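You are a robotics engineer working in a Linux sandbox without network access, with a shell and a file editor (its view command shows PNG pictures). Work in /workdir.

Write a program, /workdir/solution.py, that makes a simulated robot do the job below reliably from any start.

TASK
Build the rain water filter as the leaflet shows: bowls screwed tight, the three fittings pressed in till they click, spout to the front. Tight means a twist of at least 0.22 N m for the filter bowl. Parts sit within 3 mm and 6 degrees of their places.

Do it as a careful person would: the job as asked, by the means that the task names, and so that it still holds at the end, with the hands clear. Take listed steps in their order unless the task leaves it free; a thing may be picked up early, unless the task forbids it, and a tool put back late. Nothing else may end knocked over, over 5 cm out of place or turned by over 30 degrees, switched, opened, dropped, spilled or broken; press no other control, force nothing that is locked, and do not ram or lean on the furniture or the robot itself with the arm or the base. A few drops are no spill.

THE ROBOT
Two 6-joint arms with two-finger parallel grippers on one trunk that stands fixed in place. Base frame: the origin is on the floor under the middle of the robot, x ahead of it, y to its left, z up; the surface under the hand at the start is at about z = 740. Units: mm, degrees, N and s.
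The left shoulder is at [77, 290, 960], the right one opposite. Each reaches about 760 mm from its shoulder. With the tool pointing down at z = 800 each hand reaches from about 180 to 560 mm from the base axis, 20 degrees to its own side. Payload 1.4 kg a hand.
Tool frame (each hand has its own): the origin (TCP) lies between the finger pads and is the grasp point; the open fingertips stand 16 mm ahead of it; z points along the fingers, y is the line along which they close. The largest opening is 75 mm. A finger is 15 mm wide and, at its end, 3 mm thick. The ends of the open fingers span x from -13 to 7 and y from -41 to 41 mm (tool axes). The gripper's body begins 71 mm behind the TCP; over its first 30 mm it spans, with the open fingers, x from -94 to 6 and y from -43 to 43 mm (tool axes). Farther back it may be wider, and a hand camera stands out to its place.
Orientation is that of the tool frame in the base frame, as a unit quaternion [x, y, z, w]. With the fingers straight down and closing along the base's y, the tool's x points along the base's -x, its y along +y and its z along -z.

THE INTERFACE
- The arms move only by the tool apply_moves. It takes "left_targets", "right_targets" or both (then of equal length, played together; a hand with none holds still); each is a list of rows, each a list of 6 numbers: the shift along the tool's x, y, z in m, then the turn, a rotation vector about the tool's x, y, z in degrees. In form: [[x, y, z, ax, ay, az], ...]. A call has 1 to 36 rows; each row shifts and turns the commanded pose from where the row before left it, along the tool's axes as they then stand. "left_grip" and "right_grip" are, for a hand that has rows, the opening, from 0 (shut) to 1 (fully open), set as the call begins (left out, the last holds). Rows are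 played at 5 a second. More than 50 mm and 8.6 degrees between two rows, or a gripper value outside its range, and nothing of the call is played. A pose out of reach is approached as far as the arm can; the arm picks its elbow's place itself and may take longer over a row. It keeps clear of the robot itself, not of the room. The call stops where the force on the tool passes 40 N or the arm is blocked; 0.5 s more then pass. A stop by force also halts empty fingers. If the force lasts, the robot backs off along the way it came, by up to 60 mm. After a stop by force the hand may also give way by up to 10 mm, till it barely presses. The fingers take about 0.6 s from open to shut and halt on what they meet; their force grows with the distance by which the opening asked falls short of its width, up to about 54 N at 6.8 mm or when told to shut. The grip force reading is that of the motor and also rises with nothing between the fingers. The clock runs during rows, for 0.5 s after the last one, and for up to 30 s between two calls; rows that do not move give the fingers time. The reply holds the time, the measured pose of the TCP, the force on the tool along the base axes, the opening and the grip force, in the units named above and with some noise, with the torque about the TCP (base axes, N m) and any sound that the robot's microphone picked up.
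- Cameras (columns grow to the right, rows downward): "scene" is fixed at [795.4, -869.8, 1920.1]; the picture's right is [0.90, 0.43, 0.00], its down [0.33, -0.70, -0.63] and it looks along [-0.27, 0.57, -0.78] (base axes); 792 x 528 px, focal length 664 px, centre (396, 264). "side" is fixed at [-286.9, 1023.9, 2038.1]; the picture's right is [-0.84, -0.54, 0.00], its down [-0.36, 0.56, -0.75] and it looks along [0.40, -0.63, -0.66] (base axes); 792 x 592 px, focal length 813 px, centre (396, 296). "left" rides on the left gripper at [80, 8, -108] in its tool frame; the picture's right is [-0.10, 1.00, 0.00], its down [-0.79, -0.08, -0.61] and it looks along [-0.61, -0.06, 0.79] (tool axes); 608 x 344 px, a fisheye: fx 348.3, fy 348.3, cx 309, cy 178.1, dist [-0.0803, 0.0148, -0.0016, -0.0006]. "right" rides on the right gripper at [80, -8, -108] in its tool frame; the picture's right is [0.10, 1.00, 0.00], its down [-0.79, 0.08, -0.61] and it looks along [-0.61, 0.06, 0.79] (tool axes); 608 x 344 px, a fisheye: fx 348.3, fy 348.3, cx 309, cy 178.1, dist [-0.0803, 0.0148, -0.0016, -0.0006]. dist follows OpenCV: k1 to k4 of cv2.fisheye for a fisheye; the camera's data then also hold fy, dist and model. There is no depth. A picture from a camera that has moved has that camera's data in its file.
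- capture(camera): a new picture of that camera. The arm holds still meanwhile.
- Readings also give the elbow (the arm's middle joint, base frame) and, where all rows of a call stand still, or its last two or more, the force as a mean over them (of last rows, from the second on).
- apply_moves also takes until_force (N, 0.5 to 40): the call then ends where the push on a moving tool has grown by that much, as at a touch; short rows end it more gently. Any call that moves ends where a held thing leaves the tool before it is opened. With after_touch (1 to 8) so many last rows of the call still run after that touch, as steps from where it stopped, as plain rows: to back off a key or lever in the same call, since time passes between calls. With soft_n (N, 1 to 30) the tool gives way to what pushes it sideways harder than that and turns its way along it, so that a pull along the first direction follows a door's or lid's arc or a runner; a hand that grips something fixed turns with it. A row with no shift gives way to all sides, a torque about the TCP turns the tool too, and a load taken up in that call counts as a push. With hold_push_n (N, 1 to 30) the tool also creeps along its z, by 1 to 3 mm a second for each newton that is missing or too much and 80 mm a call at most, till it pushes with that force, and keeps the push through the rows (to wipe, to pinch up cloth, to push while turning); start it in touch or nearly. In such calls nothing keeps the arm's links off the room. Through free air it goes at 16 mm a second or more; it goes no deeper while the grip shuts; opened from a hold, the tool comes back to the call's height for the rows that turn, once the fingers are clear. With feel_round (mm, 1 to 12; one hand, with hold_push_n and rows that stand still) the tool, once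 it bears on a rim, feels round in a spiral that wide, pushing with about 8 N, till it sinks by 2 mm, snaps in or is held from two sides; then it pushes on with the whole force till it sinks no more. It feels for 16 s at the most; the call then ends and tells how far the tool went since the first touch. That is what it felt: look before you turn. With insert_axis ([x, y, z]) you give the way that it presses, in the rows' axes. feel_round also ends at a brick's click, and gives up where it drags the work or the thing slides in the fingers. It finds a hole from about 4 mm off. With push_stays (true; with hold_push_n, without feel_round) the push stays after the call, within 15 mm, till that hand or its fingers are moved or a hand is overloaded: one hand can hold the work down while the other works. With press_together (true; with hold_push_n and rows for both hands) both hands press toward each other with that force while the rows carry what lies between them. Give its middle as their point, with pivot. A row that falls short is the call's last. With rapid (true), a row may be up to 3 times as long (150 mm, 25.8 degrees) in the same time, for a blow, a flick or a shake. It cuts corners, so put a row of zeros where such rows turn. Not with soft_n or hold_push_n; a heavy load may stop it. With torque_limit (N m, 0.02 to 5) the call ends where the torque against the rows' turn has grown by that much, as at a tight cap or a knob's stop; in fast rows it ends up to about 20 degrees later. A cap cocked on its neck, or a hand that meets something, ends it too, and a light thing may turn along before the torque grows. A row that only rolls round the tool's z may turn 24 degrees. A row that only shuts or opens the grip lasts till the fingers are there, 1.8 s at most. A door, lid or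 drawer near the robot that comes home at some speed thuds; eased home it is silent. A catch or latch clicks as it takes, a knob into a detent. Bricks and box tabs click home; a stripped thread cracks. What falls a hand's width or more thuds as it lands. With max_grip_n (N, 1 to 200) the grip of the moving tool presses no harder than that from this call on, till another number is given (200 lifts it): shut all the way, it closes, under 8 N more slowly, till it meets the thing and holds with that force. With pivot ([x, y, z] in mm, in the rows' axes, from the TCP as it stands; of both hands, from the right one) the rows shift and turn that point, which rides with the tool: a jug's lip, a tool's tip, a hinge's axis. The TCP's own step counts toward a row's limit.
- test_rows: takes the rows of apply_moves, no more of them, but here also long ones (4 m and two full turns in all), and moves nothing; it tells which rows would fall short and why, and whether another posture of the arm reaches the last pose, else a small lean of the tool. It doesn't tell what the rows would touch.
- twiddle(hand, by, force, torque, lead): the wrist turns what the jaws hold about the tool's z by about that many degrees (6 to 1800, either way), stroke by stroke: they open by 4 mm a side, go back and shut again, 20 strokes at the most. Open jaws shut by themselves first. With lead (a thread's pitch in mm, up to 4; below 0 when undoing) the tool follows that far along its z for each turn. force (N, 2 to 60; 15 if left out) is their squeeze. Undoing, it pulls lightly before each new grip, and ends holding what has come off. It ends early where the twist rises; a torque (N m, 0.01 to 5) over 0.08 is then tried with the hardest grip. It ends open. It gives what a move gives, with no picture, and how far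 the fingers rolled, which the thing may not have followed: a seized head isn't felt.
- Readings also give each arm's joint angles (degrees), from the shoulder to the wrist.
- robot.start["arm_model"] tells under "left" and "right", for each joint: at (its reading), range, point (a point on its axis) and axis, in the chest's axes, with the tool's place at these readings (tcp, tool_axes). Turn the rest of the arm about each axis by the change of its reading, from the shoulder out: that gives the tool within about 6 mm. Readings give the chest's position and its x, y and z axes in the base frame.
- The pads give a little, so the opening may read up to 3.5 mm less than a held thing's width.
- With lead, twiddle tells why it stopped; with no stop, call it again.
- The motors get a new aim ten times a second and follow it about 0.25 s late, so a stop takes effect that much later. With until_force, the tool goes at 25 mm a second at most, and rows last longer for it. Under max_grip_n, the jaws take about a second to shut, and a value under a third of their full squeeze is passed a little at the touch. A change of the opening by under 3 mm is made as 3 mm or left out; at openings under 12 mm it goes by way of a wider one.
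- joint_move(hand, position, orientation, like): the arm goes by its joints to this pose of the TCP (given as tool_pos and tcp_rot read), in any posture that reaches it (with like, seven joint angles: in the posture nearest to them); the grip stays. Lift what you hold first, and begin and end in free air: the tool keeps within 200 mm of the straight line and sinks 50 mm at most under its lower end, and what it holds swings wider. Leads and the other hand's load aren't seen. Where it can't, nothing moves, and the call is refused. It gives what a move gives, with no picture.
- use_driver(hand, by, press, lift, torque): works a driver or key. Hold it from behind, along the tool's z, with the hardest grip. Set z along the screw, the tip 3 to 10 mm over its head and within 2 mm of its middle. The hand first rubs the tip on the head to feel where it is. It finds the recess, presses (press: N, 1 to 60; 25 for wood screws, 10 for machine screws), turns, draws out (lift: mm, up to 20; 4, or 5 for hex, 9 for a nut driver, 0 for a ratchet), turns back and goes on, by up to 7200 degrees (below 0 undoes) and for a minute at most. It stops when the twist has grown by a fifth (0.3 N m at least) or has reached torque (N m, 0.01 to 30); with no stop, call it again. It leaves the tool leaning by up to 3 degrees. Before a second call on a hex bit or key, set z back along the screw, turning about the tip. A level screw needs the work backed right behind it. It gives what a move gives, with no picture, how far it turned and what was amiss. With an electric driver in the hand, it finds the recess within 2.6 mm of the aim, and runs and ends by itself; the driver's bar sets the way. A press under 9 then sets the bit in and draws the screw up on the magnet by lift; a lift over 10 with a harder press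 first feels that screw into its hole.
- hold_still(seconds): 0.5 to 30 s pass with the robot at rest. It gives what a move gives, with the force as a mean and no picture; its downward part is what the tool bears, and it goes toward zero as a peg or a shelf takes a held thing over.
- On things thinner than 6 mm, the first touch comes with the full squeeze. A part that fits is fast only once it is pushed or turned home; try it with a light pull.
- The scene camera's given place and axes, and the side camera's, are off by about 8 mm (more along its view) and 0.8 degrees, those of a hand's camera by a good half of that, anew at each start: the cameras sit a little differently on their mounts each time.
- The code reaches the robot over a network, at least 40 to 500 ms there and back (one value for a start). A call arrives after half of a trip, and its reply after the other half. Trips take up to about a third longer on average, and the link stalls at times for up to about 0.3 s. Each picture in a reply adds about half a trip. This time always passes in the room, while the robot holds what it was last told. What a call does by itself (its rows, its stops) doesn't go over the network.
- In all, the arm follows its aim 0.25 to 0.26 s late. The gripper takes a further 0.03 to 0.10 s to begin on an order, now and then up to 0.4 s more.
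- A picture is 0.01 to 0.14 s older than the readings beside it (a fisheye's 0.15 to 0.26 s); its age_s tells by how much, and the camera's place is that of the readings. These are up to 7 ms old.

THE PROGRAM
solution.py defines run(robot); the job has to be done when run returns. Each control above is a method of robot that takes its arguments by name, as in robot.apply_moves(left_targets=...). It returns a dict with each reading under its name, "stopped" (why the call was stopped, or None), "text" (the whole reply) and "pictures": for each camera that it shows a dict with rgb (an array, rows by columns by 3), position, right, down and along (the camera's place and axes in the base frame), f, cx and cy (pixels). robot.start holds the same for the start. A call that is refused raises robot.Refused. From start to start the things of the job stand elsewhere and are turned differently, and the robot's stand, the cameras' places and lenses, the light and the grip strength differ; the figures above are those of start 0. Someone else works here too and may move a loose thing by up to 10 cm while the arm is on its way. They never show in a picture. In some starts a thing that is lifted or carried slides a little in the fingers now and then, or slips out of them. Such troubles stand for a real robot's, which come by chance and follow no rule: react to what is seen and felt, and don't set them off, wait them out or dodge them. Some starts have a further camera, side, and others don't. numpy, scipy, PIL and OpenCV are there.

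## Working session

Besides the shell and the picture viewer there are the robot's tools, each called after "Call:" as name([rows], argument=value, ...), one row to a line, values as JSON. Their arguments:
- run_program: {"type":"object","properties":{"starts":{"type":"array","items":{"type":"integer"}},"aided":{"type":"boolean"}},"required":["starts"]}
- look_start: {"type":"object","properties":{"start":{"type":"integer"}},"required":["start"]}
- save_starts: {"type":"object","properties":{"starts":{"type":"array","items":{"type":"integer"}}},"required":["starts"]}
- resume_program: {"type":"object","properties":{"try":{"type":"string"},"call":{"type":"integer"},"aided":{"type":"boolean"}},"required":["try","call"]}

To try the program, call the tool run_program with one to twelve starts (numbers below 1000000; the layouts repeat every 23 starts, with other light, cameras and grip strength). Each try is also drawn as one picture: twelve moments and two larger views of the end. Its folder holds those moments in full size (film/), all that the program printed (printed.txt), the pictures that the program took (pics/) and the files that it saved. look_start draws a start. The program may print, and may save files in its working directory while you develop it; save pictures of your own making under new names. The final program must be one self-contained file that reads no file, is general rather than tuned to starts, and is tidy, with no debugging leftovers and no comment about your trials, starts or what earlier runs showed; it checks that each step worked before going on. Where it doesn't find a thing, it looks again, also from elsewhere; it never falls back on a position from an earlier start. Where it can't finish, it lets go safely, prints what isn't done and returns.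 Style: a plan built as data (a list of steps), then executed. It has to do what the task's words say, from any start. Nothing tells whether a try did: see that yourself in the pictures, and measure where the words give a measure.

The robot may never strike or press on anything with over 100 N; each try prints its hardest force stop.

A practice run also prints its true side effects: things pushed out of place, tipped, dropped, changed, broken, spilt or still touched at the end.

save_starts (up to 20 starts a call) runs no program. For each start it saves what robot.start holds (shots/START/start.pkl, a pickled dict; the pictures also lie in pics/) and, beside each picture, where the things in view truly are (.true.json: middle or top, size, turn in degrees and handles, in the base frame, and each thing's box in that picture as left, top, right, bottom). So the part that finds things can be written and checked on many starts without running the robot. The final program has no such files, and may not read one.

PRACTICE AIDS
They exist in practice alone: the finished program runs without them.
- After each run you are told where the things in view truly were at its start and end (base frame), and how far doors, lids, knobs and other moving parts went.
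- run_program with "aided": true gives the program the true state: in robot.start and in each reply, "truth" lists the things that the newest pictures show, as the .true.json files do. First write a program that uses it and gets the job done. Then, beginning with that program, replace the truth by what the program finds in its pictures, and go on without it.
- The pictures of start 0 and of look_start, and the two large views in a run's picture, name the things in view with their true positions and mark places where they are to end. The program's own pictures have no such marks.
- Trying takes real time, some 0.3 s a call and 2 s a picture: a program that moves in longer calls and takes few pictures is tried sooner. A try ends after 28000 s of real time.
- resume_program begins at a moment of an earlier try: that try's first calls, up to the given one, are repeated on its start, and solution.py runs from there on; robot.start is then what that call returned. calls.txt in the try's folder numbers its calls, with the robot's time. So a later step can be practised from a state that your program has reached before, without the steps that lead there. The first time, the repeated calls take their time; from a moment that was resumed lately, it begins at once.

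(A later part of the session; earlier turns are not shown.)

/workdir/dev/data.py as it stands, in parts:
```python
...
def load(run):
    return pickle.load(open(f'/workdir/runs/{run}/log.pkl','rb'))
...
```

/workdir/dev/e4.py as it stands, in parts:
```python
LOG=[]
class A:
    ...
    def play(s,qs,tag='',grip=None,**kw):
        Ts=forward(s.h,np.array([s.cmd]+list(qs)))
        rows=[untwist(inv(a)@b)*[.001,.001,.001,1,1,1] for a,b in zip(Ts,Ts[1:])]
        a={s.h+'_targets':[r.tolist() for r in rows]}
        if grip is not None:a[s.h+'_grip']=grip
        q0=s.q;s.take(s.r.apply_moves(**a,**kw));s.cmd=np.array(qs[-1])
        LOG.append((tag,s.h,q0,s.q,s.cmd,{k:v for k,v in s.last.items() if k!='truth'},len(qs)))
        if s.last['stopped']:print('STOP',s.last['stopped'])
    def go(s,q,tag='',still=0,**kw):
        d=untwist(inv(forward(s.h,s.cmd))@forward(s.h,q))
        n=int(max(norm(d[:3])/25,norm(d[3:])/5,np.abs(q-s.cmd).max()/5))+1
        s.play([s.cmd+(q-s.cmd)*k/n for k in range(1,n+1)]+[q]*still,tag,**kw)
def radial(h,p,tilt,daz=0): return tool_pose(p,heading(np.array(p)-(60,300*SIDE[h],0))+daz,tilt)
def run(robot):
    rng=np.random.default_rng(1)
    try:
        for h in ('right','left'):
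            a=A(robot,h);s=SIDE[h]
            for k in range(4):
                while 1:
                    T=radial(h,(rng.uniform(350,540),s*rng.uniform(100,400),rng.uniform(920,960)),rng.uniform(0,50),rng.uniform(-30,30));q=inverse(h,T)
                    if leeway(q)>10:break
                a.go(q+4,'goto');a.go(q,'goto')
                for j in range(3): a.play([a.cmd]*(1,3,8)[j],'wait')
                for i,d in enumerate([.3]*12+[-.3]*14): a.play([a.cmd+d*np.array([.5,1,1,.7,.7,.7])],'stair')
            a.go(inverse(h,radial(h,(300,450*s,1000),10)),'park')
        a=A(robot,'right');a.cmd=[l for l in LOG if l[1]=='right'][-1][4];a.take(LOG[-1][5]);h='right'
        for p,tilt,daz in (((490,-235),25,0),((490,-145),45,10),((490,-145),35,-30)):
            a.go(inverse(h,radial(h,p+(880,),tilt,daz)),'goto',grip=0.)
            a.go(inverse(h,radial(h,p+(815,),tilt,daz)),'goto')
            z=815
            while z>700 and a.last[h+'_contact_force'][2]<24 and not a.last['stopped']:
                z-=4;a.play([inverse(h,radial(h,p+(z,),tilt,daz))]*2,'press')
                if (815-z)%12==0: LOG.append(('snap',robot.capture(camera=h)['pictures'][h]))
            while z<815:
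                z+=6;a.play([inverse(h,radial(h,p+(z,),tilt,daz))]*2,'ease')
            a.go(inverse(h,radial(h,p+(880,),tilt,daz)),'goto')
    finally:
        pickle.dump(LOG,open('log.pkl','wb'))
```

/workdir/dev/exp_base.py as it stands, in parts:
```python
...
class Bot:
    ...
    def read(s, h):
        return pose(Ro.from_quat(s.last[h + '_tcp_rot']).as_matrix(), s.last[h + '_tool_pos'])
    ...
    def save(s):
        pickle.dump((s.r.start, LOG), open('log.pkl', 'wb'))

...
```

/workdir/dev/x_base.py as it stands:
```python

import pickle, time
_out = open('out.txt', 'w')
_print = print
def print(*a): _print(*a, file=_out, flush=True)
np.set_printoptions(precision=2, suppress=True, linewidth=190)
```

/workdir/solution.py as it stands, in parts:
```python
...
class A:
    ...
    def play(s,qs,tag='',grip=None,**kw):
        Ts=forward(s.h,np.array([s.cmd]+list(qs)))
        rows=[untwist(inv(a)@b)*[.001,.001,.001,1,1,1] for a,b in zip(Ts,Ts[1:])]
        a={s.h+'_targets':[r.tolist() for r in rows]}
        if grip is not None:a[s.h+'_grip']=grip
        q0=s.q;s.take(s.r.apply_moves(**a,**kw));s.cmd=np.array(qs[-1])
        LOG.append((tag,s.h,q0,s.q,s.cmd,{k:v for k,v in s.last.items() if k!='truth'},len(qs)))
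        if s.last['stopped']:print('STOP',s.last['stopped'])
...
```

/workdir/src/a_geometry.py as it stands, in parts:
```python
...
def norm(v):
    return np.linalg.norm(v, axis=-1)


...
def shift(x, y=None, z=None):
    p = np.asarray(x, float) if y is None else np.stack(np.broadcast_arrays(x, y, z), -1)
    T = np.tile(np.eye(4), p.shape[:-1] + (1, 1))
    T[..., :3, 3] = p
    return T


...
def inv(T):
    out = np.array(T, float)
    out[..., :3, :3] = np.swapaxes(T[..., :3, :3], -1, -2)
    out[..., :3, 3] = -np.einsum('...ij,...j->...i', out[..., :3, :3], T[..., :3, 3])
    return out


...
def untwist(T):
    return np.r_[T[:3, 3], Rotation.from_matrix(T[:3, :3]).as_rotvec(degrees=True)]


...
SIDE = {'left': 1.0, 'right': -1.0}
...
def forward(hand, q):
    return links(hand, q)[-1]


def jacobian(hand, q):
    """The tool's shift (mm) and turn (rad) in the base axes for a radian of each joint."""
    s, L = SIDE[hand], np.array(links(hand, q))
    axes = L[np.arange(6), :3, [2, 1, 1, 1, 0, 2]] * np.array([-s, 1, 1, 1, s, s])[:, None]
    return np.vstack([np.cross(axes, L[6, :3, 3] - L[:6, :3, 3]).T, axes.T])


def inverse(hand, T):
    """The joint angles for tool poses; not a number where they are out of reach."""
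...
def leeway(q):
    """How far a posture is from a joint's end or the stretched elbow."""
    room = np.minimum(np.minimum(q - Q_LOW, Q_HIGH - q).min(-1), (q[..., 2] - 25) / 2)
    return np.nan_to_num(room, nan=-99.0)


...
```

```bash
cd /workdir; cat > dev/p1.py <<'E'
import sys,pickle;sys.path[:0]=['/workdir/src']
from a_geometry import *
np.set_printoptions(precision=2,suppress=True,linewidth=190)
L=pickle.load(open('/workdir/runs/007_start13/log.pkl','rb'))
M=[l for l in L if l[0]!='snap']
try:
    import matplotlib;print('mpl')
except Exception as e:print(e)
def show(l):
    tag,h,q0,q,c,r,n=l
    print(tag[:4],'%.1f'%r['time'],'mv',q-q0,'lag',c-q,'z %.1f'%r[h+'_tool_pos'][2],r[h+'_contact_force'],r[h+'_torque'])
for l in M[1:31]:show(l)
i=[k for k,l in enumerate(M) if l[0]=='press'][0]
for l in M[i-1:i+32]:show(l)
E
python3 dev/p1.py
```

```text
No module named 'matplotlib'
goto 5.2 mv [-3.2  -3.02 -2.54 -5.12 -1.9  -1.5 ] lag [-0.33 -1.2  -0.59 -1.17 -0.92 -0.95] z 911.7 [-0.5, 1.0, -2.5] [0.05, 0.11, -0.08]
wait 6.2 mv [-0.07 -0.13 -0.01 -0.59 -0.57 -0.71] lag [-0.26 -1.07 -0.58 -0.57 -0.35 -0.24] z 913.8 [2.3, 0.8, -3.2] [0.03, 0.08, -0.1]
wait 7.5 mv [-0.01  0.   -0.01 -0.01  0.   -0.  ] lag [-0.25 -1.07 -0.57 -0.56 -0.36 -0.24] z 913.9 [1.4, 1.1, -2.0] [0.01, 0.11, -0.07]
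wait 9.9 mv [-0.04 -0.03 -0.   -0.06 -0.03  0.01] lag [-0.21 -1.04 -0.56 -0.5  -0.33 -0.25] z 914.2 [1.3, 1.2, -2.9] [0.03, 0.12, -0.08]
stai 10.8 mv [ 0.05  0.    0.04 -0.05  0.12  0.1 ] lag [-0.12 -0.75 -0.3  -0.25 -0.23 -0.13] z 914.1 [1.0, 0.7, -1.2] [-0.02, 0.06, -0.02]
stai 11.7 mv [ 0.05  0.    0.    0.03 -0.01 -0.1 ] lag [-0.01 -0.45 -0.   -0.07 -0.01  0.18] z 914.0 [2.9, 0.5, -0.8] [0.0, 0.01, -0.02]
stai 12.7 mv [ 0.07  0.03  0.   -0.01  0.01  0.1 ] lag [ 0.07 -0.18  0.29  0.14  0.19  0.29] z 913.8 [2.6, 0.0, 0.9] [0.01, 0.01, 0.0]
stai 13.6 mv [ 0.1   0.03  0.02  0.01  0.1  -0.  ] lag [0.12 0.1  0.57 0.35 0.3  0.5 ] z 913.5 [1.2, -0.3, 0.5] [0.01, 0.02, 0.06]
stai 14.5 mv [ 0.02 -0.05  0.1   0.01 -0.    0.  ] lag [0.25 0.45 0.78 0.54 0.51 0.71] z 913.2 [1.0, 0.1, 1.3] [-0.04, -0.05, 0.08]
stai 15.5 mv [ 0.09  0.06  0.32 -0.    0.    0.1 ] lag [0.32 0.69 0.76 0.76 0.72 0.82] z 910.8 [1.1, -1.0, 2.0] [-0.01, -0.04, 0.13]
stai 16.4 mv [ 0.19  0.04  0.37 -0.    0.51  0.4 ] lag [0.28 0.95 0.69 0.97 0.42 0.63] z 908.4 [-0.8, -0.6, 3.1] [0.01, -0.08, 0.08]
stai 17.4 mv [-0.   0.3  0.4  0.   0.1  0.2] lag [0.43 0.94 0.59 1.18 0.53 0.64] z 904.0 [0.1, -0.8, 3.1] [-0.02, -0.04, 0.1]
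stai 18.3 mv [0.06 0.19 0.25 0.24 0.08 0.2 ] lag [0.52 1.06 0.64 1.16 0.66 0.65] z 900.8 [-0.1, -1.3, 2.5] [-0.03, -0.09, 0.09]
stai 19.3 mv [0.13 0.49 0.21 0.74 0.13 0.19] lag [0.54 0.87 0.73 0.62 0.74 0.66] z 894.9 [-1.2, -1.4, 2.7] [-0.02, -0.08, 0.09]
stai 20.4 mv [0.17 0.35 0.11 0.09 0.06 0.11] lag [0.52 0.82 0.92 0.75 0.89 0.76] z 891.9 [0.7, -1.1, 2.4] [-0.03, -0.05, 0.1]
stai 21.3 mv [0.05 0.1  0.65 0.03 0.12 0.09] lag [0.61 1.02 0.57 0.92 0.98 0.88] z 887.4 [-0.6, -1.7, 2.8] [-0.03, -0.03, 0.08]
stai 22.2 mv [0.05 0.06 0.   0.01 0.08 0.1 ] lag [0.41 0.65 0.27 0.7  0.69 0.56] z 887.0 [-2.5, -0.8, 2.1] [-0.03, -0.08, 0.15]
stai 23.1 mv [ 0.   -0.02 -0.01 -0.    0.   -0.  ] lag [ 0.26  0.37 -0.02  0.49  0.48  0.35] z 887.2 [-2.0, -0.2, 0.4] [0.04, -0.01, 0.07]
stai 24.1 mv [-0.12 -0.02 -0.02 -0.   -0.09 -0.1 ] lag [ 0.23  0.09 -0.3   0.28  0.36  0.25] z 887.4 [-2.2, 0.8, -0.3] [-0.01, -0.05, 0.0]
stai 25.0 mv [ 0.   -0.02 -0.04  0.02 -0.01  0.  ] lag [ 0.08 -0.19 -0.56  0.06  0.15  0.04] z 887.7 [-1.3, -0.3, -2.0] [0.0, 0.03, 0.02]
stai 26.1 mv [-0.1   0.01 -0.32 -0.02 -0.    0.  ] lag [ 0.03 -0.5  -0.54 -0.13 -0.06 -0.18] z 889.6 [-3.0, 0.9, -3.1] [0.0, -0.05, 0.0]
stai 27.1 mv [-0.07 -0.01 -0.04 -0.02 -0.01 -0.1 ] lag [-0.05 -0.79 -0.8  -0.32 -0.25 -0.29] z 889.9 [-2.6, 1.3, -3.4] [-0.01, 0.04, -0.06]
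stai 28.0 mv [-0.05 -0.03 -0.11  0.01 -0.08 -0.01] lag [-0.15 -1.06 -1.   -0.54 -0.39 -0.49] z 890.7 [0.4, 0.7, -3.1] [0.0, 0.09, -0.06]
stai 28.9 mv [-0.04 -0.11 -0.13 -0.05 -0.03 -0.09] lag [-0.26 -1.25 -1.17 -0.7  -0.56 -0.61] z 892.2 [0.8, 0.9, -4.2] [0.0, 0.07, -0.1]
stai 30.0 mv [-0.06 -0.21 -0.93 -0.01 -0.16 -0.11] lag [-0.35 -1.34 -0.54 -0.89 -0.61 -0.71] z 899.1 [0.4, 1.2, -3.5] [0.01, 0.06, -0.07]
stai 30.9 mv [-0.21 -0.49 -0.03 -0.15 -0.31 -0.2 ] lag [-0.3  -1.14 -0.81 -0.95 -0.51 -0.73] z 902.6 [1.3, 2.4, -3.3] [0.01, 0.13, -0.13]
stai 31.8 mv [-0.18 -0.31 -0.1  -0.1  -0.31 -0.2 ] lag [-0.27 -1.13 -1.01 -1.06 -0.41 -0.74] z 905.3 [1.4, 1.7, -4.0] [0.0, 0.08, -0.09]
stai 32.9 mv [-0.01 -0.25 -0.29 -0.08  0.01 -0.3 ] lag [-0.41 -1.19 -1.02 -1.19 -0.63 -0.65] z 908.9 [0.0, 1.6, -4.2] [-0.02, 0.08, -0.07]
stai 34.0 mv [-0.14 -0.4  -0.33 -0.22 -0.27 -0.51] lag [-0.42 -1.09 -0.99 -1.18 -0.57 -0.34] z 914.0 [1.0, 2.3, -3.5] [0.01, 0.08, -0.09]
stai 35.0 mv [-0.15 -0.28 -0.08 -0.69 -0.33 -0.09] lag [-0.42 -1.1  -1.2  -0.7  -0.45 -0.47] z 917.9 [0.8, 1.2, -3.4] [0.04, 0.07, -0.07]
goto 280.0 mv [  0.08   6.12   5.45 -12.41  -0.09  -0.  ] lag [ 0.29  1.09  0.5  -2.19  0.4  -0.5 ] z 823.0 [0.3, 0.1, 2.0] [0.01, 0.09, -0.05]
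pres 281.1 mv [ 0.03  0.25  0.26 -2.17 -0.01  0.  ] lag [ 0.26  1.31  0.55 -0.78  0.41 -0.5 ] z 822.3 [0.8, -0.2, 2.6] [0.05, 0.1, -0.02]
pres 282.2 mv [-0.01  0.55  0.34 -0.87  0.01 -0.  ] lag [ 0.28  1.23  0.51 -0.68  0.41 -0.5 ] z 817.6 [1.0, 0.4, 3.5] [0.04, 0.07, -0.02]
pres 283.3 mv [-0.01  0.4   0.23 -0.64  0.   -0.  ] lag [ 0.29  1.31  0.55 -0.81  0.4  -0.5 ] z 814.3 [1.3, 0.2, 3.3] [0.03, 0.09, -0.03]
pres 284.8 mv [ 0.01  0.48  0.12 -0.67 -0.    0.  ] lag [ 0.28  1.33  0.69 -0.89  0.41 -0.5 ] z 811.0 [-0.2, 0.8, 4.1] [0.02, 0.11, -0.03]
pres 285.9 mv [ 0.02  0.49  0.4  -0.83 -0.01  0.  ] lag [ 0.26  1.34  0.55 -0.82  0.41 -0.5 ] z 806.4 [0.5, -0.6, 3.3] [0.01, 0.11, -0.04]
pres 287.1 mv [-0.02  0.62  0.26 -0.84  0.01 -0.  ] lag [ 0.28  1.23  0.53 -0.73  0.4  -0.5 ] z 801.6 [-0.1, 0.9, 3.5] [0.0, 0.08, 0.0]
pres 288.5 mv [-0.    0.5   0.19 -0.71  0.   -0.  ] lag [ 0.29  1.24  0.56 -0.77  0.4  -0.5 ] z 797.8 [-0.3, 0.0, 3.8] [0.0, 0.1, -0.05]
pres 289.7 mv [ 0.01  0.53  0.21 -0.77 -0.    0.  ] lag [ 0.28  1.24  0.56 -0.74  0.41 -0.5 ] z 793.8 [0.0, 0.4, 3.7] [0.04, 0.09, -0.02]
pres 290.8 mv [-0.01  0.06  0.03 -0.2   0.   -0.  ] lag [ 0.29  1.72  0.72 -1.28  0.4  -0.5 ] z 793.4 [-0.1, 0.0, 6.3] [0.05, 0.15, -0.07]
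pres 292.2 mv [-0.    0.07  0.02 -0.08 -0.    0.  ] lag [ 0.29  2.19  0.89 -1.93  0.4  -0.5 ] z 792.9 [0.0, -0.7, 8.2] [0.04, 0.24, -0.04]
pres 293.4 mv [ 0.02  0.01  0.06 -0.13  0.09  0.  ] lag [ 0.27  2.74  1.   -2.53  0.31 -0.5 ] z 792.7 [-1.8, -0.2, 9.4] [0.02, 0.24, -0.06]
pres 294.5 mv [ 0.06  0.06  0.01 -0.08  0.02 -0.  ] lag [ 0.21  3.24  1.14 -3.17  0.3  -0.5 ] z 792.3 [-2.4, -0.6, 11.8] [0.01, 0.26, -0.05]
pres 295.9 mv [ 0.    0.05 -0.01 -0.02  0.   -0.  ] lag [ 0.21  3.77  1.29 -3.86  0.3  -0.5 ] z 792.0 [-3.5, -0.5, 13.7] [-0.03, 0.29, -0.01]
pres 297.0 mv [ 0.02  0.04  0.02 -0.07 -0.01  0.  ] lag [ 0.19  4.31  1.4  -4.5   0.3  -0.5 ] z 791.7 [-2.6, -0.3, 16.3] [0.02, 0.35, 0.0]
pres 298.1 mv [-0.03  0.06  0.04 -0.09  0.01 -0.  ] lag [ 0.22  4.84  1.48 -5.12  0.29 -0.5 ] z 791.2 [-5.8, -1.1, 18.2] [-0.01, 0.42, 0.01]
pres 299.6 mv [-0.    0.04  0.05 -0.12 -0.    0.  ] lag [ 0.22  5.39  1.53 -5.7   0.29 -0.5 ] z 790.8 [-7.7, -2.5, 20.1] [0.0, 0.47, -0.04]
pres 300.7 mv [ 0.01  0.08 -0.02 -0.01 -0.    0.  ] lag [ 0.21  5.92  1.63 -6.38  0.3  -0.5 ] z 790.3 [-8.7, -1.4, 23.4] [-0.01, 0.47, 0.02]
pres 301.9 mv [-0.03  0.04  0.03 -0.09  0.01 -0.  ] lag [ 0.24  6.49  1.68 -6.98  0.28 -0.5 ] z 790.0 [-9.5, -1.6, 25.3] [-0.03, 0.5, -0.04]
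ease 303.3 mv [ 0.03 -0.07 -0.02  0.07 -0.01  0.  ] lag [ 0.21  5.65  1.58 -6.02  0.3  -0.5 ] z 790.5 [-6.8, -1.2, 22.9] [-0.08, 0.38, -0.04]
ease 304.4 mv [ 0.01 -0.05 -0.06  0.07 -0.    0.  ] lag [ 0.2   4.8   1.5  -5.05  0.3  -0.5 ] z 791.1 [-5.4, -2.1, 20.6] [-0.01, 0.28, -0.04]
ease 305.6 mv [-0.01 -0.07 -0.01  0.06  0.   -0.  ] lag [ 0.21  3.99  1.33 -4.05  0.29 -0.5 ] z 791.6 [-3.5, -0.5, 15.6] [-0.08, 0.25, -0.06]
ease 306.7 mv [-0.03 -0.15  0.03  0.14  0.01 -0.  ] lag [ 0.24  3.28  1.09 -3.12  0.28 -0.5 ] z 792.4 [-3.3, -1.0, 13.8] [-0.02, 0.15, -0.05]
ease 307.8 mv [ 0.03 -0.05 -0.02  0.07 -0.01  0.  ] lag [ 0.21  2.49  0.87 -2.1   0.3  -0.5 ] z 792.8 [-0.6, 0.4, 10.2] [0.02, 0.09, -0.03]
ease 309.0 mv [-0.04 -0.08 -0.04  0.06 -0.02  0.01] lag [ 0.25  1.75  0.65 -1.07  0.32 -0.5 ] z 793.5 [-0.3, 0.3, 7.4] [0.02, 0.05, -0.02]
ease 310.1 mv [-0.01 -0.08 -0.    0.09  0.   -0.  ] lag [ 0.26  1.02  0.35 -0.06  0.31 -0.5 ] z 794.0 [0.6, 0.7, 4.7] [0.04, 0.04, -0.04]
ease 311.2 mv [-0.02 -0.07  0.01  0.13  0.01 -0.  ] lag [ 0.27  0.31  0.    0.93  0.31 -0.5 ] z 794.3 [2.0, 0.2, 1.7] [0.0, -0.05, -0.05]
ease 312.4 mv [ 0.06 -0.07 -0.09  0.1   0.01 -0.  ] lag [ 0.21 -0.39 -0.27  1.95  0.3  -0.5 ] z 795.1 [1.9, 0.2, -2.0] [0.07, -0.06, -0.02]
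ease 313.5 mv [-0.04 -0.11 -0.02  0.59  0.01 -0.  ] lag [ 0.24 -1.02 -0.65  2.5   0.28 -0.5 ] z 795.3 [1.5, 0.9, -2.7] [0.05, -0.1, -0.03]
ease 314.7 mv [ 0.04 -0.33 -0.07  2.6  -0.02  0.  ] lag [ 0.2  -1.42 -1.01  1.05  0.3  -0.5 ] z 795.2 [1.1, 0.2, -3.9] [0.09, -0.1, 0.0]
ease 315.8 mv [-0.01 -0.87 -0.08  1.24  0.   -0.  ] lag [ 0.21 -1.24 -1.38  0.96  0.29 -0.5 ] z 800.6 [-0.6, -0.8, -3.9] [0.09, -0.07, -0.02]
goto 317.1 mv [ 0.01 -6.41 -6.91 11.4  -0.    0.  ] lag [ 0.2  -0.88 -1.42  2.56  0.3  -0.5 ] z 869.0 [-0.4, -0.6, -3.2] [0.05, -0.1, -0.02]
goto 319.2 mv [  8.67  -6.84  16.97 -26.34  -7.49  -8.2 ] lag [ 0.45 -1.28  0.7  -2.28 -0.89 -1.07] z 869.1 [5.9, 1.3, -0.5] [-0.07, 0.09, -0.12]
```

```bash
cd /workdir; python3 - <<'E'
s=open('dev/e4.py').read()
s=s[:s.index('def run(')]
open('dev/e_arm.py','w').write(s)
E
cat > dev/e5.py <<'E'
LAG=np.array([.3,1.2,.65,.65,.45,.45])
def run(robot):
    rng=np.random.default_rng(1)
    try:
        for h in ('right','left'):
            a=A(robot,h);s=SIDE[h]
            for k in range(5):
                while 1:
                    T=radial(h,(rng.uniform(350,560),s*rng.uniform(50,400),rng.uniform(900,920)),rng.uniform(0,50),rng.uniform(-30,30));q=inverse(h,T)
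                    up=inverse(h,shift(0,0,25)@T)
                    if min(leeway(q),leeway(up))>6:break
                sg=np.sign(q-up+1e-3);up=q-sg*np.maximum(abs(q-up),[.5,.8,.8,1.2,1.2,1.2])
                a.go(up,'goto')
                for name,prof in (('fast',[.5,1,1,1]),('slow',[.3,.55,.75,.9,1,1,1]),('dither',None)):
                    off=sg*LAG if prof else 0*LAG;out=[]
                    for it in range(4):
                        if prof: a.play([up-sg*LAG]*3+[up+(q-up)*u+off for u in prof],name)
                        else: a.play([q+off+sg*LAG*(-1)**i*u for i,u in enumerate([3,2.6,2.3,2,1.8,1.6,1.4,1.2,1,.6,0])],name)
                        e=q-a.q;off=off+e*(1 if it==0 else .7)
                        out.append(np.r_[norm((forward(h,a.q)[:3,3]-T[:3,3])[:2]),forward(h,a.q)[2,3]-T[2,3]])
                        if it==0:e0=e*sg
                    dn=inverse(h,shift(0,0,-12)@T)
                    a.play([(q+dn)/2+off,dn+off,dn+off,dn+off],'down')
                    print(h,name,np.array(out).T.ravel(),'e0',e0,'down',forward(h,a.q)[:3,3]-forward(h,dn)[:3,3])
            a.go(inverse(h,radial(h,(300,450*s,1000),10)),'park')
    finally:
        pickle.dump(LOG,open('log.pkl','wb'))
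E
cat src/a_geometry.py dev/x_base.py dev/e_arm.py dev/e5.py > solution.py
```

```text
(no output)
```

Call:
run_program(starts=[14], aided=true)

```text
start 14: the program crashed; ended at 15 s after 7 calls; force stops 0; side effects: none; picture: runs/008_start14/film.png
truly, at the start (base frame, mm): rubber seal middle [427.0, 297.0, 759.0], turned -90.0 degrees; pleated cartridge middle [706.0, 181.0, 781.0], turned 39.0 degrees; rubber seal middle [427.0, 207.0, 759.0], turned -90.0 degrees; carbon cartridge middle [541.0, 280.0, 781.0], turned -132.0 degrees; rubber seal middle [426.0, 117.0, 759.0], turned -90.0 degrees; resin cartridge middle [301.0, 233.0, 781.0], turned -104.0 degrees; filter bowl middle [614.0, -342.0, 789.0], turned -87.0 degrees; filter bowl middle [496.0, -453.0, 789.0], turned -125.0 degrees; filter bowl middle [488.0, -346.0, 789.0], turned -63.0 degrees; hose tail middle [295.0, -286.0, 750.0], turned -49.0 degrees; pressure gauge middle [466.0, -18.0, 760.0], turned -30.0 degrees; outlet spout middle [387.0, -347.0, 775.0], turned -26.0 degrees; fittings holder middle [392.0, -262.0, 751.0], turned -86.0 degrees; seal rest middle [427.0, 207.0, 748.0], turned -90.0 degrees
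truly, at the end (base frame, mm): rubber seal middle [427.0, 297.0, 759.0], turned -90.0 degrees; pleated cartridge middle [706.0, 181.0, 781.0], turned 39.0 degrees; rubber seal middle [427.0, 207.0, 759.0], turned -90.0 degrees; carbon cartridge middle [541.0, 280.0, 781.0], turned -132.0 degrees; rubber seal middle [426.0, 117.0, 759.0], turned -90.0 degrees; resin cartridge middle [301.0, 233.0, 781.0], turned -104.0 degrees; filter bowl middle [614.0, -342.0, 789.0], turned -87.0 degrees; filter bowl middle [496.0, -453.0, 789.0], turned -125.0 degrees; filter bowl middle [433.0, -406.0, 789.0], turned -62.0 degrees; hose tail middle [295.0, -286.0, 750.0], turned -49.0 degrees; pressure gauge middle [466.0, -18.0, 760.0], turned -30.0 degrees; outlet spout middle [387.0, -347.0, 775.0], turned -26.0 degrees; fittings holder middle [392.0, -262.0, 751.0], turned -86.0 degrees; seal rest middle [427.0, 207.0, 748.0], turned -90.0 degrees; leaflet middle [776.0, -95.0, 873.0], turned -93.0 degrees
Traceback (most recent call last):
  File "solution.py", line 217, in run
    if prof: a.play([up-sg*LAG]*3+[up+(q-up)*u+off for u in prof],name)
             ~~~~~~^^^^^^^^^^^^^^^^^^^^^^^^^^^^^^^^^^^^^^^^^^^^^^^^^^^^
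  File "solution.py", line 193, in play
    q0=s.q;s.take(s.r.apply_moves(**a,**kw));s.cmd=np.array(qs[-1])
                  ~~~~~~~~~~~~~~~^^^^^^^^^^
Refused: row 1 steps farther than a row can; nothing moved
```

```bash
cd /workdir; sort -s -k2,2 runs/008_start14/out.txt; cat > dev/p2.py <<'E'
import sys,pickle;sys.path[:0]=['/workdir/src']
from a_geometry import *
np.set_printoptions(precision=2,suppress=True,linewidth=190)
L=pickle.load(open('/workdir/runs/007_start13/log.pkl','rb'))
M=[l for l in L if l[0]=='press']
X=[];Y=[]
for tag,h,q0,q,c,r,n in M:
    if r[h+'_contact_force'][2]<7:continue
    J=jacobian(h,q);J[:3]/=1000
    Y.append(-J.T@np.r_[r.get(h+'_mean force',r[h+'_contact_force']),r[h+'_torque']]);X.append(np.radians(c-q))
X=np.array(X);Y=np.array(Y)
for j in range(6):
    p=np.polyfit(X[:,j],Y[:,j],1);print(j,p,np.std(Y[:,j]-np.polyval(p,X[:,j])).round(2),np.degrees(np.ptp(X[:,j])).round(1))
E
python3 dev/p2.py
```

```text
right fast [ 2.41  0.72  1.8   0.36 -4.08  0.31 -0.88 -0.08] e0 [ 0.01 -0.41  0.05  0.66  0.21  0.18] down [ 1.41 -1.53  2.12]
0 [106.69  -0.22] 0.3 0.7
1 [74.85  0.28] 0.33 4.6
2 [53.24  1.01] 0.28 1.0
3 [14.44  0.96] 0.31 5.3
4 [12.49 -0.05] 0.13 2.2
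5 [11.65  0.03] 0.04 1.3
```

```bash
cd /workdir; python3 - <<'E'
s=open('dev/e_arm.py').read()
s=s.replace("""        Ts=forward(s.h,np.array([s.cmd]+list(qs)))
""","""        P=[s.cmd]
        for q in qs:
            d=untwist(inv(forward(s.h,P[-1]))@forward(s.h,q));n=int(max(norm(d[:3])/45,norm(d[3:])/8))+1;p=P[-1]
            P+=[p+(q-p)*k/n for k in range(1,n+1)]
        Ts=forward(s.h,np.array(P))
""")
open('dev/e_arm.py','w').write(s)
E
cat src/a_geometry.py dev/x_base.py dev/e_arm.py dev/e5.py > solution.py
```

```text
(no output)
```

Call:
run_program(starts=[14], aided=true)

```text
start 14: the program ran to its end; ended at 448 s after 162 calls; force stops 0; side effects: none; picture: runs/009_start14/film.png
truly, at the start (base frame, mm): rubber seal middle [427.0, 297.0, 759.0], turned -90.0 degrees; pleated cartridge middle [706.0, 181.0, 781.0], turned 39.0 degrees; rubber seal middle [427.0, 207.0, 759.0], turned -90.0 degrees; carbon cartridge middle [541.0, 280.0, 781.0], turned -132.0 degrees; rubber seal middle [426.0, 117.0, 759.0], turned -90.0 degrees; resin cartridge middle [301.0, 233.0, 781.0], turned -104.0 degrees; filter bowl middle [614.0, -342.0, 789.0], turned -87.0 degrees; filter bowl middle [496.0, -453.0, 789.0], turned -125.0 degrees; filter bowl middle [488.0, -346.0, 789.0], turned -63.0 degrees; hose tail middle [295.0, -286.0, 750.0], turned -49.0 degrees; pressure gauge middle [466.0, -18.0, 760.0], turned -30.0 degrees; outlet spout middle [387.0, -347.0, 775.0], turned -26.0 degrees; fittings holder middle [392.0, -262.0, 751.0], turned -86.0 degrees; seal rest middle [427.0, 207.0, 748.0], turned -90.0 degrees
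truly, at the end (base frame, mm): rubber seal middle [427.0, 297.0, 759.0], turned -90.0 degrees; pleated cartridge middle [706.0, 181.0, 781.0], turned 39.0 degrees; rubber seal middle [427.0, 207.0, 759.0], turned -90.0 degrees; carbon cartridge middle [541.0, 280.0, 781.0], turned -132.0 degrees; rubber seal middle [426.0, 117.0, 759.0], turned -90.0 degrees; resin cartridge middle [301.0, 233.0, 781.0], turned -104.0 degrees; filter bowl middle [614.0, -342.0, 789.0], turned -87.0 degrees; filter bowl middle [496.0, -453.0, 789.0], turned -125.0 degrees; filter bowl middle [488.0, -346.0, 789.0], turned -63.0 degrees; hose tail middle [295.0, -286.0, 750.0], turned -49.0 degrees; pressure gauge middle [466.0, -18.0, 760.0], turned -30.0 degrees; outlet spout middle [387.0, -347.0, 775.0], turned -26.0 degrees; fittings holder middle [392.0, -262.0, 751.0], turned -86.0 degrees; seal rest middle [427.0, 207.0, 748.0], turned -90.0 degrees
```

```bash
cd /workdir; sort -s -k2,2 runs/009_start14/out.txt
```

```text
right dither [ 1.49  2.12  0.62  0.5  -0.48 -2.18  0.42 -0.08] e0 [-0.19 -0.07 -0.12 -0.31  0.01 -0.12] down [ 1.62 -0.03  8.62]
right dither [ 1.14  2.88  0.53  0.42 -1.29 -2.28  1.31 -0.08] e0 [-0.08 -0.19 -0.06 -0.26  0.09 -0.17] down [ 2.71 -0.21 10.71]
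right dither [ 2.64  2.42  1.14  0.06  0.   -4.2   0.71  0.1 ] e0 [-0.18 -0.2   0.07 -0.53 -0.06 -0.19] down [ 2.76  0.94 13.01]
right dither [ 1.12  0.35  1.63  0.52 -4.77  0.14  2.73  0.73] e0 [-0.12 -0.44 -0.36 -0.35  0.01 -0.08] down [0.28 0.81 9.34]
right dither [ 1.34  1.96  0.79  1.21 -1.3  -1.41  0.7  -0.71] e0 [-0.19 -0.15 -0.23 -0.65 -0.21 -0.11] down [ 2.83  0.75 11.89]
left dither [ 1.11  0.7   1.18  0.59  1.26  0.96 -0.03 -1.04] e0 [ 0.03 -0.36 -0.33 -0.03 -0.17 -0.12] down [ 0.68 -0.32  1.67]
left dither [ 1.86  2.04  0.27  0.77 -3.67  2.03  0.13  0.43] e0 [-0.01 -0.25 -0.3   0.01 -0.18 -0.03] down [ 1.92 -0.65 10.83]
left dither [ 1.39  1.07  0.18  0.43 -3.16 -1.87  1.94  1.33] e0 [ 0.08 -0.38 -0.09  0.06 -0.17 -0.13] down [2.53 0.17 8.65]
left dither [ 1.48  0.85  0.72  0.42 -3.16  0.23 -0.46  0.84] e0 [ 0.15 -0.51  0.05  0.12 -0.08  0.05] down [ 1.11 -0.02  6.93]
left dither [ 1.17  0.59  1.22  0.49 -3.53  0.57 -1.34  0.17] e0 [-0.03 -0.44  0.01  0.18 -0.28  0.18] down [ 4.3   0.52 13.37]
right fast [ 2.41  0.44  0.47  1.64 -4.08  0.22 -0.09 -0.8 ] e0 [ 0.01 -0.41  0.05  0.66  0.21  0.18] down [ 0.42 -0.53  1.91]
right fast [ 2.9   1.    0.71  0.28 -2.78  0.11 -0.28  0.52] e0 [-0.16 -0.46  0.17  0.67  0.28  0.03] down [-0.2  -0.3   1.31]
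right fast [ 2.76  0.91  0.75  0.38 -3.49 -0.3  -0.3   0.5 ] e0 [-0.24 -0.35  0.02  0.51 -0.07 -0.19] down [1.56 0.44 1.7 ]
right fast [ 2.5   1.08  0.45  0.61 -3.46  2.94  0.43  0.43] e0 [-0.24 -0.39 -0.15 -0.19  0.22 -0.09] down [ 0.16 -0.39  0.64]
right fast [ 2.2   0.63  1.57  1.48 -4.2  -1.2  -0.81  1.4 ] e0 [-0.08 -0.44 -0.14  0.06  0.29 -0.01] down [1.73 0.15 2.49]
left fast [ 0.34  0.48  0.61  0.63 -3.34  1.06 -0.24 -1.13] e0 [0.09 0.62 0.29 0.05 0.25 0.38] down [ 1.19 -0.03  1.07]
left fast [ 1.8   1.01  0.45  1.58 -3.37 -0.07  0.63  0.64] e0 [ 0.22 -0.46  0.16  0.44  0.2   0.17] down [-0.28 -1.25  1.53]
left fast [ 0.85  0.79  1.28  0.23 -2.26  2.14  0.84  0.14] e0 [-0.09 -0.19 -0.21 -0.14  0.06  0.36] down [1.23 0.38 0.43]
left fast [ 1.94  1.09  0.85  0.6   0.64 -3.47 -0.26  1.73] e0 [ 0.26 -0.44  0.83  0.61  0.11  0.35] down [-0.09 -0.32  0.64]
left fast [ 1.02  1.76  0.51  1.62 -2.53  0.08  0.08 -0.82] e0 [ 0.07 -0.36  0.13  0.36  0.12  0.18] down [1.62 0.72 2.66]
right slow [ 1.52  0.4   0.64  0.61 -2.28 -0.57  0.42  0.31] e0 [ 0.03 -0.17 -0.1   0.18  0.4   0.08] down [-0.47  0.86 -0.38]
right slow [ 1.52  0.95  0.7   0.1  -0.49 -0.48 -0.17 -0.68] e0 [-0.1  -0.07  0.06  0.23  0.25  0.04] down [-0.3   0.3   0.12]
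right slow [ 1.55  1.57  0.86  0.34 -1.7  -0.99  1.21  0.21] e0 [-0.15 -0.43  0.37  0.36  0.03 -0.29] down [-0.34 -0.25 -0.39]
right slow [ 1.84  0.65  0.75  0.95 -0.47  0.14 -0.86 -0.76] e0 [-0.07 -0.33  0.44  0.07  0.23  0.01] down [0.77 0.81 0.53]
right slow [ 1.15  0.84  0.23  0.34 -1.81  0.4   0.2   0.5 ] e0 [-0.15 -0.21 -0.07 -0.11 -0.01  0.09] down [-0.27  0.35 -1.  ]
left slow [ 0.39  1.18  0.5   0.44 -1.93 -1.74 -1.33  0.86] e0 [-0.04  0.58  0.55  0.36  0.02  0.09] down [0.9  0.17 1.87]
left slow [ 1.16  0.71  0.5   0.45 -1.47  0.54  0.83  0.03] e0 [-0.11 -0.43  0.39  0.32  0.12  0.17] down [-0.16 -0.06  0.02]
left slow [ 0.39  0.64  0.59  0.57  1.14  0.24 -1.26  1.34] e0 [-0.04  0.04  0.2   0.18  0.04  0.07] down [-0.17  0.87  0.04]
left slow [ 2.02  0.45  1.32  1.01  1.04 -0.16 -1.46  0.14] e0 [ 0.01 -0.32  0.76  0.3  -0.11  0.25] down [0.31 0.59 0.34]
left slow [ 1.31  0.77  1.32  0.71  0.46 -1.14 -1.23 -0.13] e0 [ 0.11 -0.43  0.91  0.99  0.04  0.27] down [0.32 0.12 0.67]
```

```bash
cd /workdir; python3 - <<'E'
import pickle,numpy as np,cv2
from PIL import Image
st,L=pickle.load(open('runs/006_start14/log.pkl','rb'))
for i,(k,r,c) in enumerate(L):
    if k.startswith('snap'): print(i,k[5],L[i-1][1].get('left_opening'),L[i-1][1].get('right_opening'),end=' | ')
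E
cat dev/e3.py | sed -n 25,61p
```

```text
3 r 75.0 75.0 | 6 r 75.0 75.0 | 9 r 75.0 75.0 | 12 r 75.0 75.0 | 15 r 75.0 75.0 | 18 r 75.0 75.0 | 21 r 75.0 75.0 | 24 r 75.0 75.0 | 27 r 75.0 75.0 | 30 r 75.0 75.0 | 33 r 75.0 75.0 | 36 r 75.0 75.0 | 39 r 75.0 75.0 | 42 r 75.0 75.0 | 45 r 75.0 75.0 | 48 r 75.0 75.0 | 64 l 75.0 74.8 | 67 l 75.0 74.8 | 70 l 75.0 74.8 | 73 l 75.0 74.8 | 76 l 75.0 74.8 | 79 l 75.0 74.8 | 82 l 75.0 74.8 | 85 l 75.0 74.8 | 88 l 75.0 74.8 | 91 l 75.0 74.8 | 94 l 75.0 74.8 | 97 l 75.0 74.8 | 100 l 75.0 74.8 | 103 l 75.0 74.8 | 106 l 75.0 74.8 | 109 l 75.0 74.8 |                 T = T @ pose(rot((-0.61, 0, 0.79), rng.uniform(-15, 15)))
                if margin(ik(h, T)) < 4 or T[2, 3] < 865 or (T @ [95, 0, -108, 1])[2] < 880 or T[0, 3] > M[0] + 50 or (T @ [-90, 0, -100, 1])[0] > M[0] + 90 or T[1, 3] * SIDE[h] < -120: continue
                q0, q1 = ik(h, b.cmd[h]), ik(h, T)
                if min(min(fk(h, q0 + (q1 - q0) * t)[2, 3], (fk(h, q0 + (q1 - q0) * t) @ [95, 0, -108, 1])[2] - 15) for t in np.linspace(0, 1, 10)) < 863: continue
                k += 1
                b.jmove(h, T)
                b.play(h, [T], show=False)
                b.snap(h)
            b.jmove(h, view(h, (330, 420 * SIDE[h], 740), 0, 60, 370))
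            for g in (1, .75, .5, .25, 0):
                b.play(h, [b.cmd[h]] * 5, grip=g); b.snap(h); LOG[-1] = ('own ' + h,) + LOG[-1][1:]
            b.play(h, [b.cmd[h]] * 3, grip=1)
        def cloud(h, T):
            _, P, _ = fk(h, ik(h, T), True)
            return np.array([(T @ [*p, 1])[:3] for p in ((0, 0, 0), (-44, 0, -80), (80, 0, -108), (-44, 0, -160))] + [P[3], (P[2] + P[3]) / 2])
        def clear(A, B):
            a, c = cloud('right', A), cloud('left', B)
            return np.linalg.norm(a[:, None] - c[None], axis=2).min() > 125 and min(a[:, 2].min(), c[:, 2].min()) > 868 and max(a[:, 0].max(), c[:, 0].max()) < M[0] + 80
        b.jmove('left', radial('left', (300, 300, 1000), 10)); b.jmove('right', radial('right', (300, -300, 1000), 10))
        k = 0; dirs = []
        for n in range(400000):
            A = tool((rng.uniform(300, 520), rng.uniform(-150, 100), rng.uniform(870, 950)), rng.uniform(0, 110), rng.uniform(30, 100), rng.uniform(-115, 115))
            if margin(ik('right', A)) < 4: continue
            far = k % 3 == 2
            B = view('left', (A @ [-10, 0, -90 if far else -30, 1])[:3], rng.uniform(-130, 0), rng.uniform(25, 85), rng.uniform(330, 400) if far else rng.uniform(230, 290))
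            B = B @ pose(None, (80, 8, -108)) @ pose(ry(-14)) @ pose(None, (-80, -8, 108))
            if margin(ik('left', B)) < 4 or not clear(A, B): continue
            d = (inv(A) @ B @ [80, 8, -108, 1])[:3]; d /= np.linalg.norm(d)
            if any(d @ e > .95 for e in dirs): continue
            qa0, qa1, qb0, qb1 = ik('right', b.cmd['right']), ik('right', A), ik('left', b.cmd['left']), ik('left', B)
            up = radial('left', (300, 300, 1000), 10); qu = ik('left', up); ts = np.linspace(0, 1, 8)
            if not all(clear(b.cmd['right'], fk('left', qb0 + (qu - qb0) * t)) and clear(fk('right', qa0 + (qa1 - qa0) * t), up) and clear(A, fk('left', qu + (qb1 - qu) * t)) and clear(A, fk('left', qu + (qb1 - qu) * t)) for t in ts): continue
            dirs.append(d); k += 1
            b.jmove('left', up); b.jmove('right', A); b.jmove('left', B); b.play('left', [B] * 2); b.snap('left'); LOG[-1] = ('cross',) + LOG[-1][1:]
            if k == 24: break
    finally:
        b.save()
```

```bash
cd /workdir; python3 - <<'E'
import pickle,numpy as np,cv2
from PIL import Image
st,L=pickle.load(open('runs/006_start14/log.pkl','rb'))
P=[(r['pictures']['right']['rgb'],L[i-1][1]['right_opening']) for i,(k,r,c) in enumerate(L) if k=='own right']
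print([p[1] for p in P])
ims=[cv2.resize((255*(P[i][0][::-1,::-1]/255.)**.55).astype('u1')[:240,60:570],None,fx=1.8,fy=1.8,interpolation=cv2.INTER_CUBIC) for i in (0,2,3,4)]
Image.fromarray(np.vstack([np.hstack(ims[:2]),np.hstack(ims[2:])])).save('v/a.png')
E
```

```text
[75.0, 56.0, 38.1, 19.0, 0.0]
```

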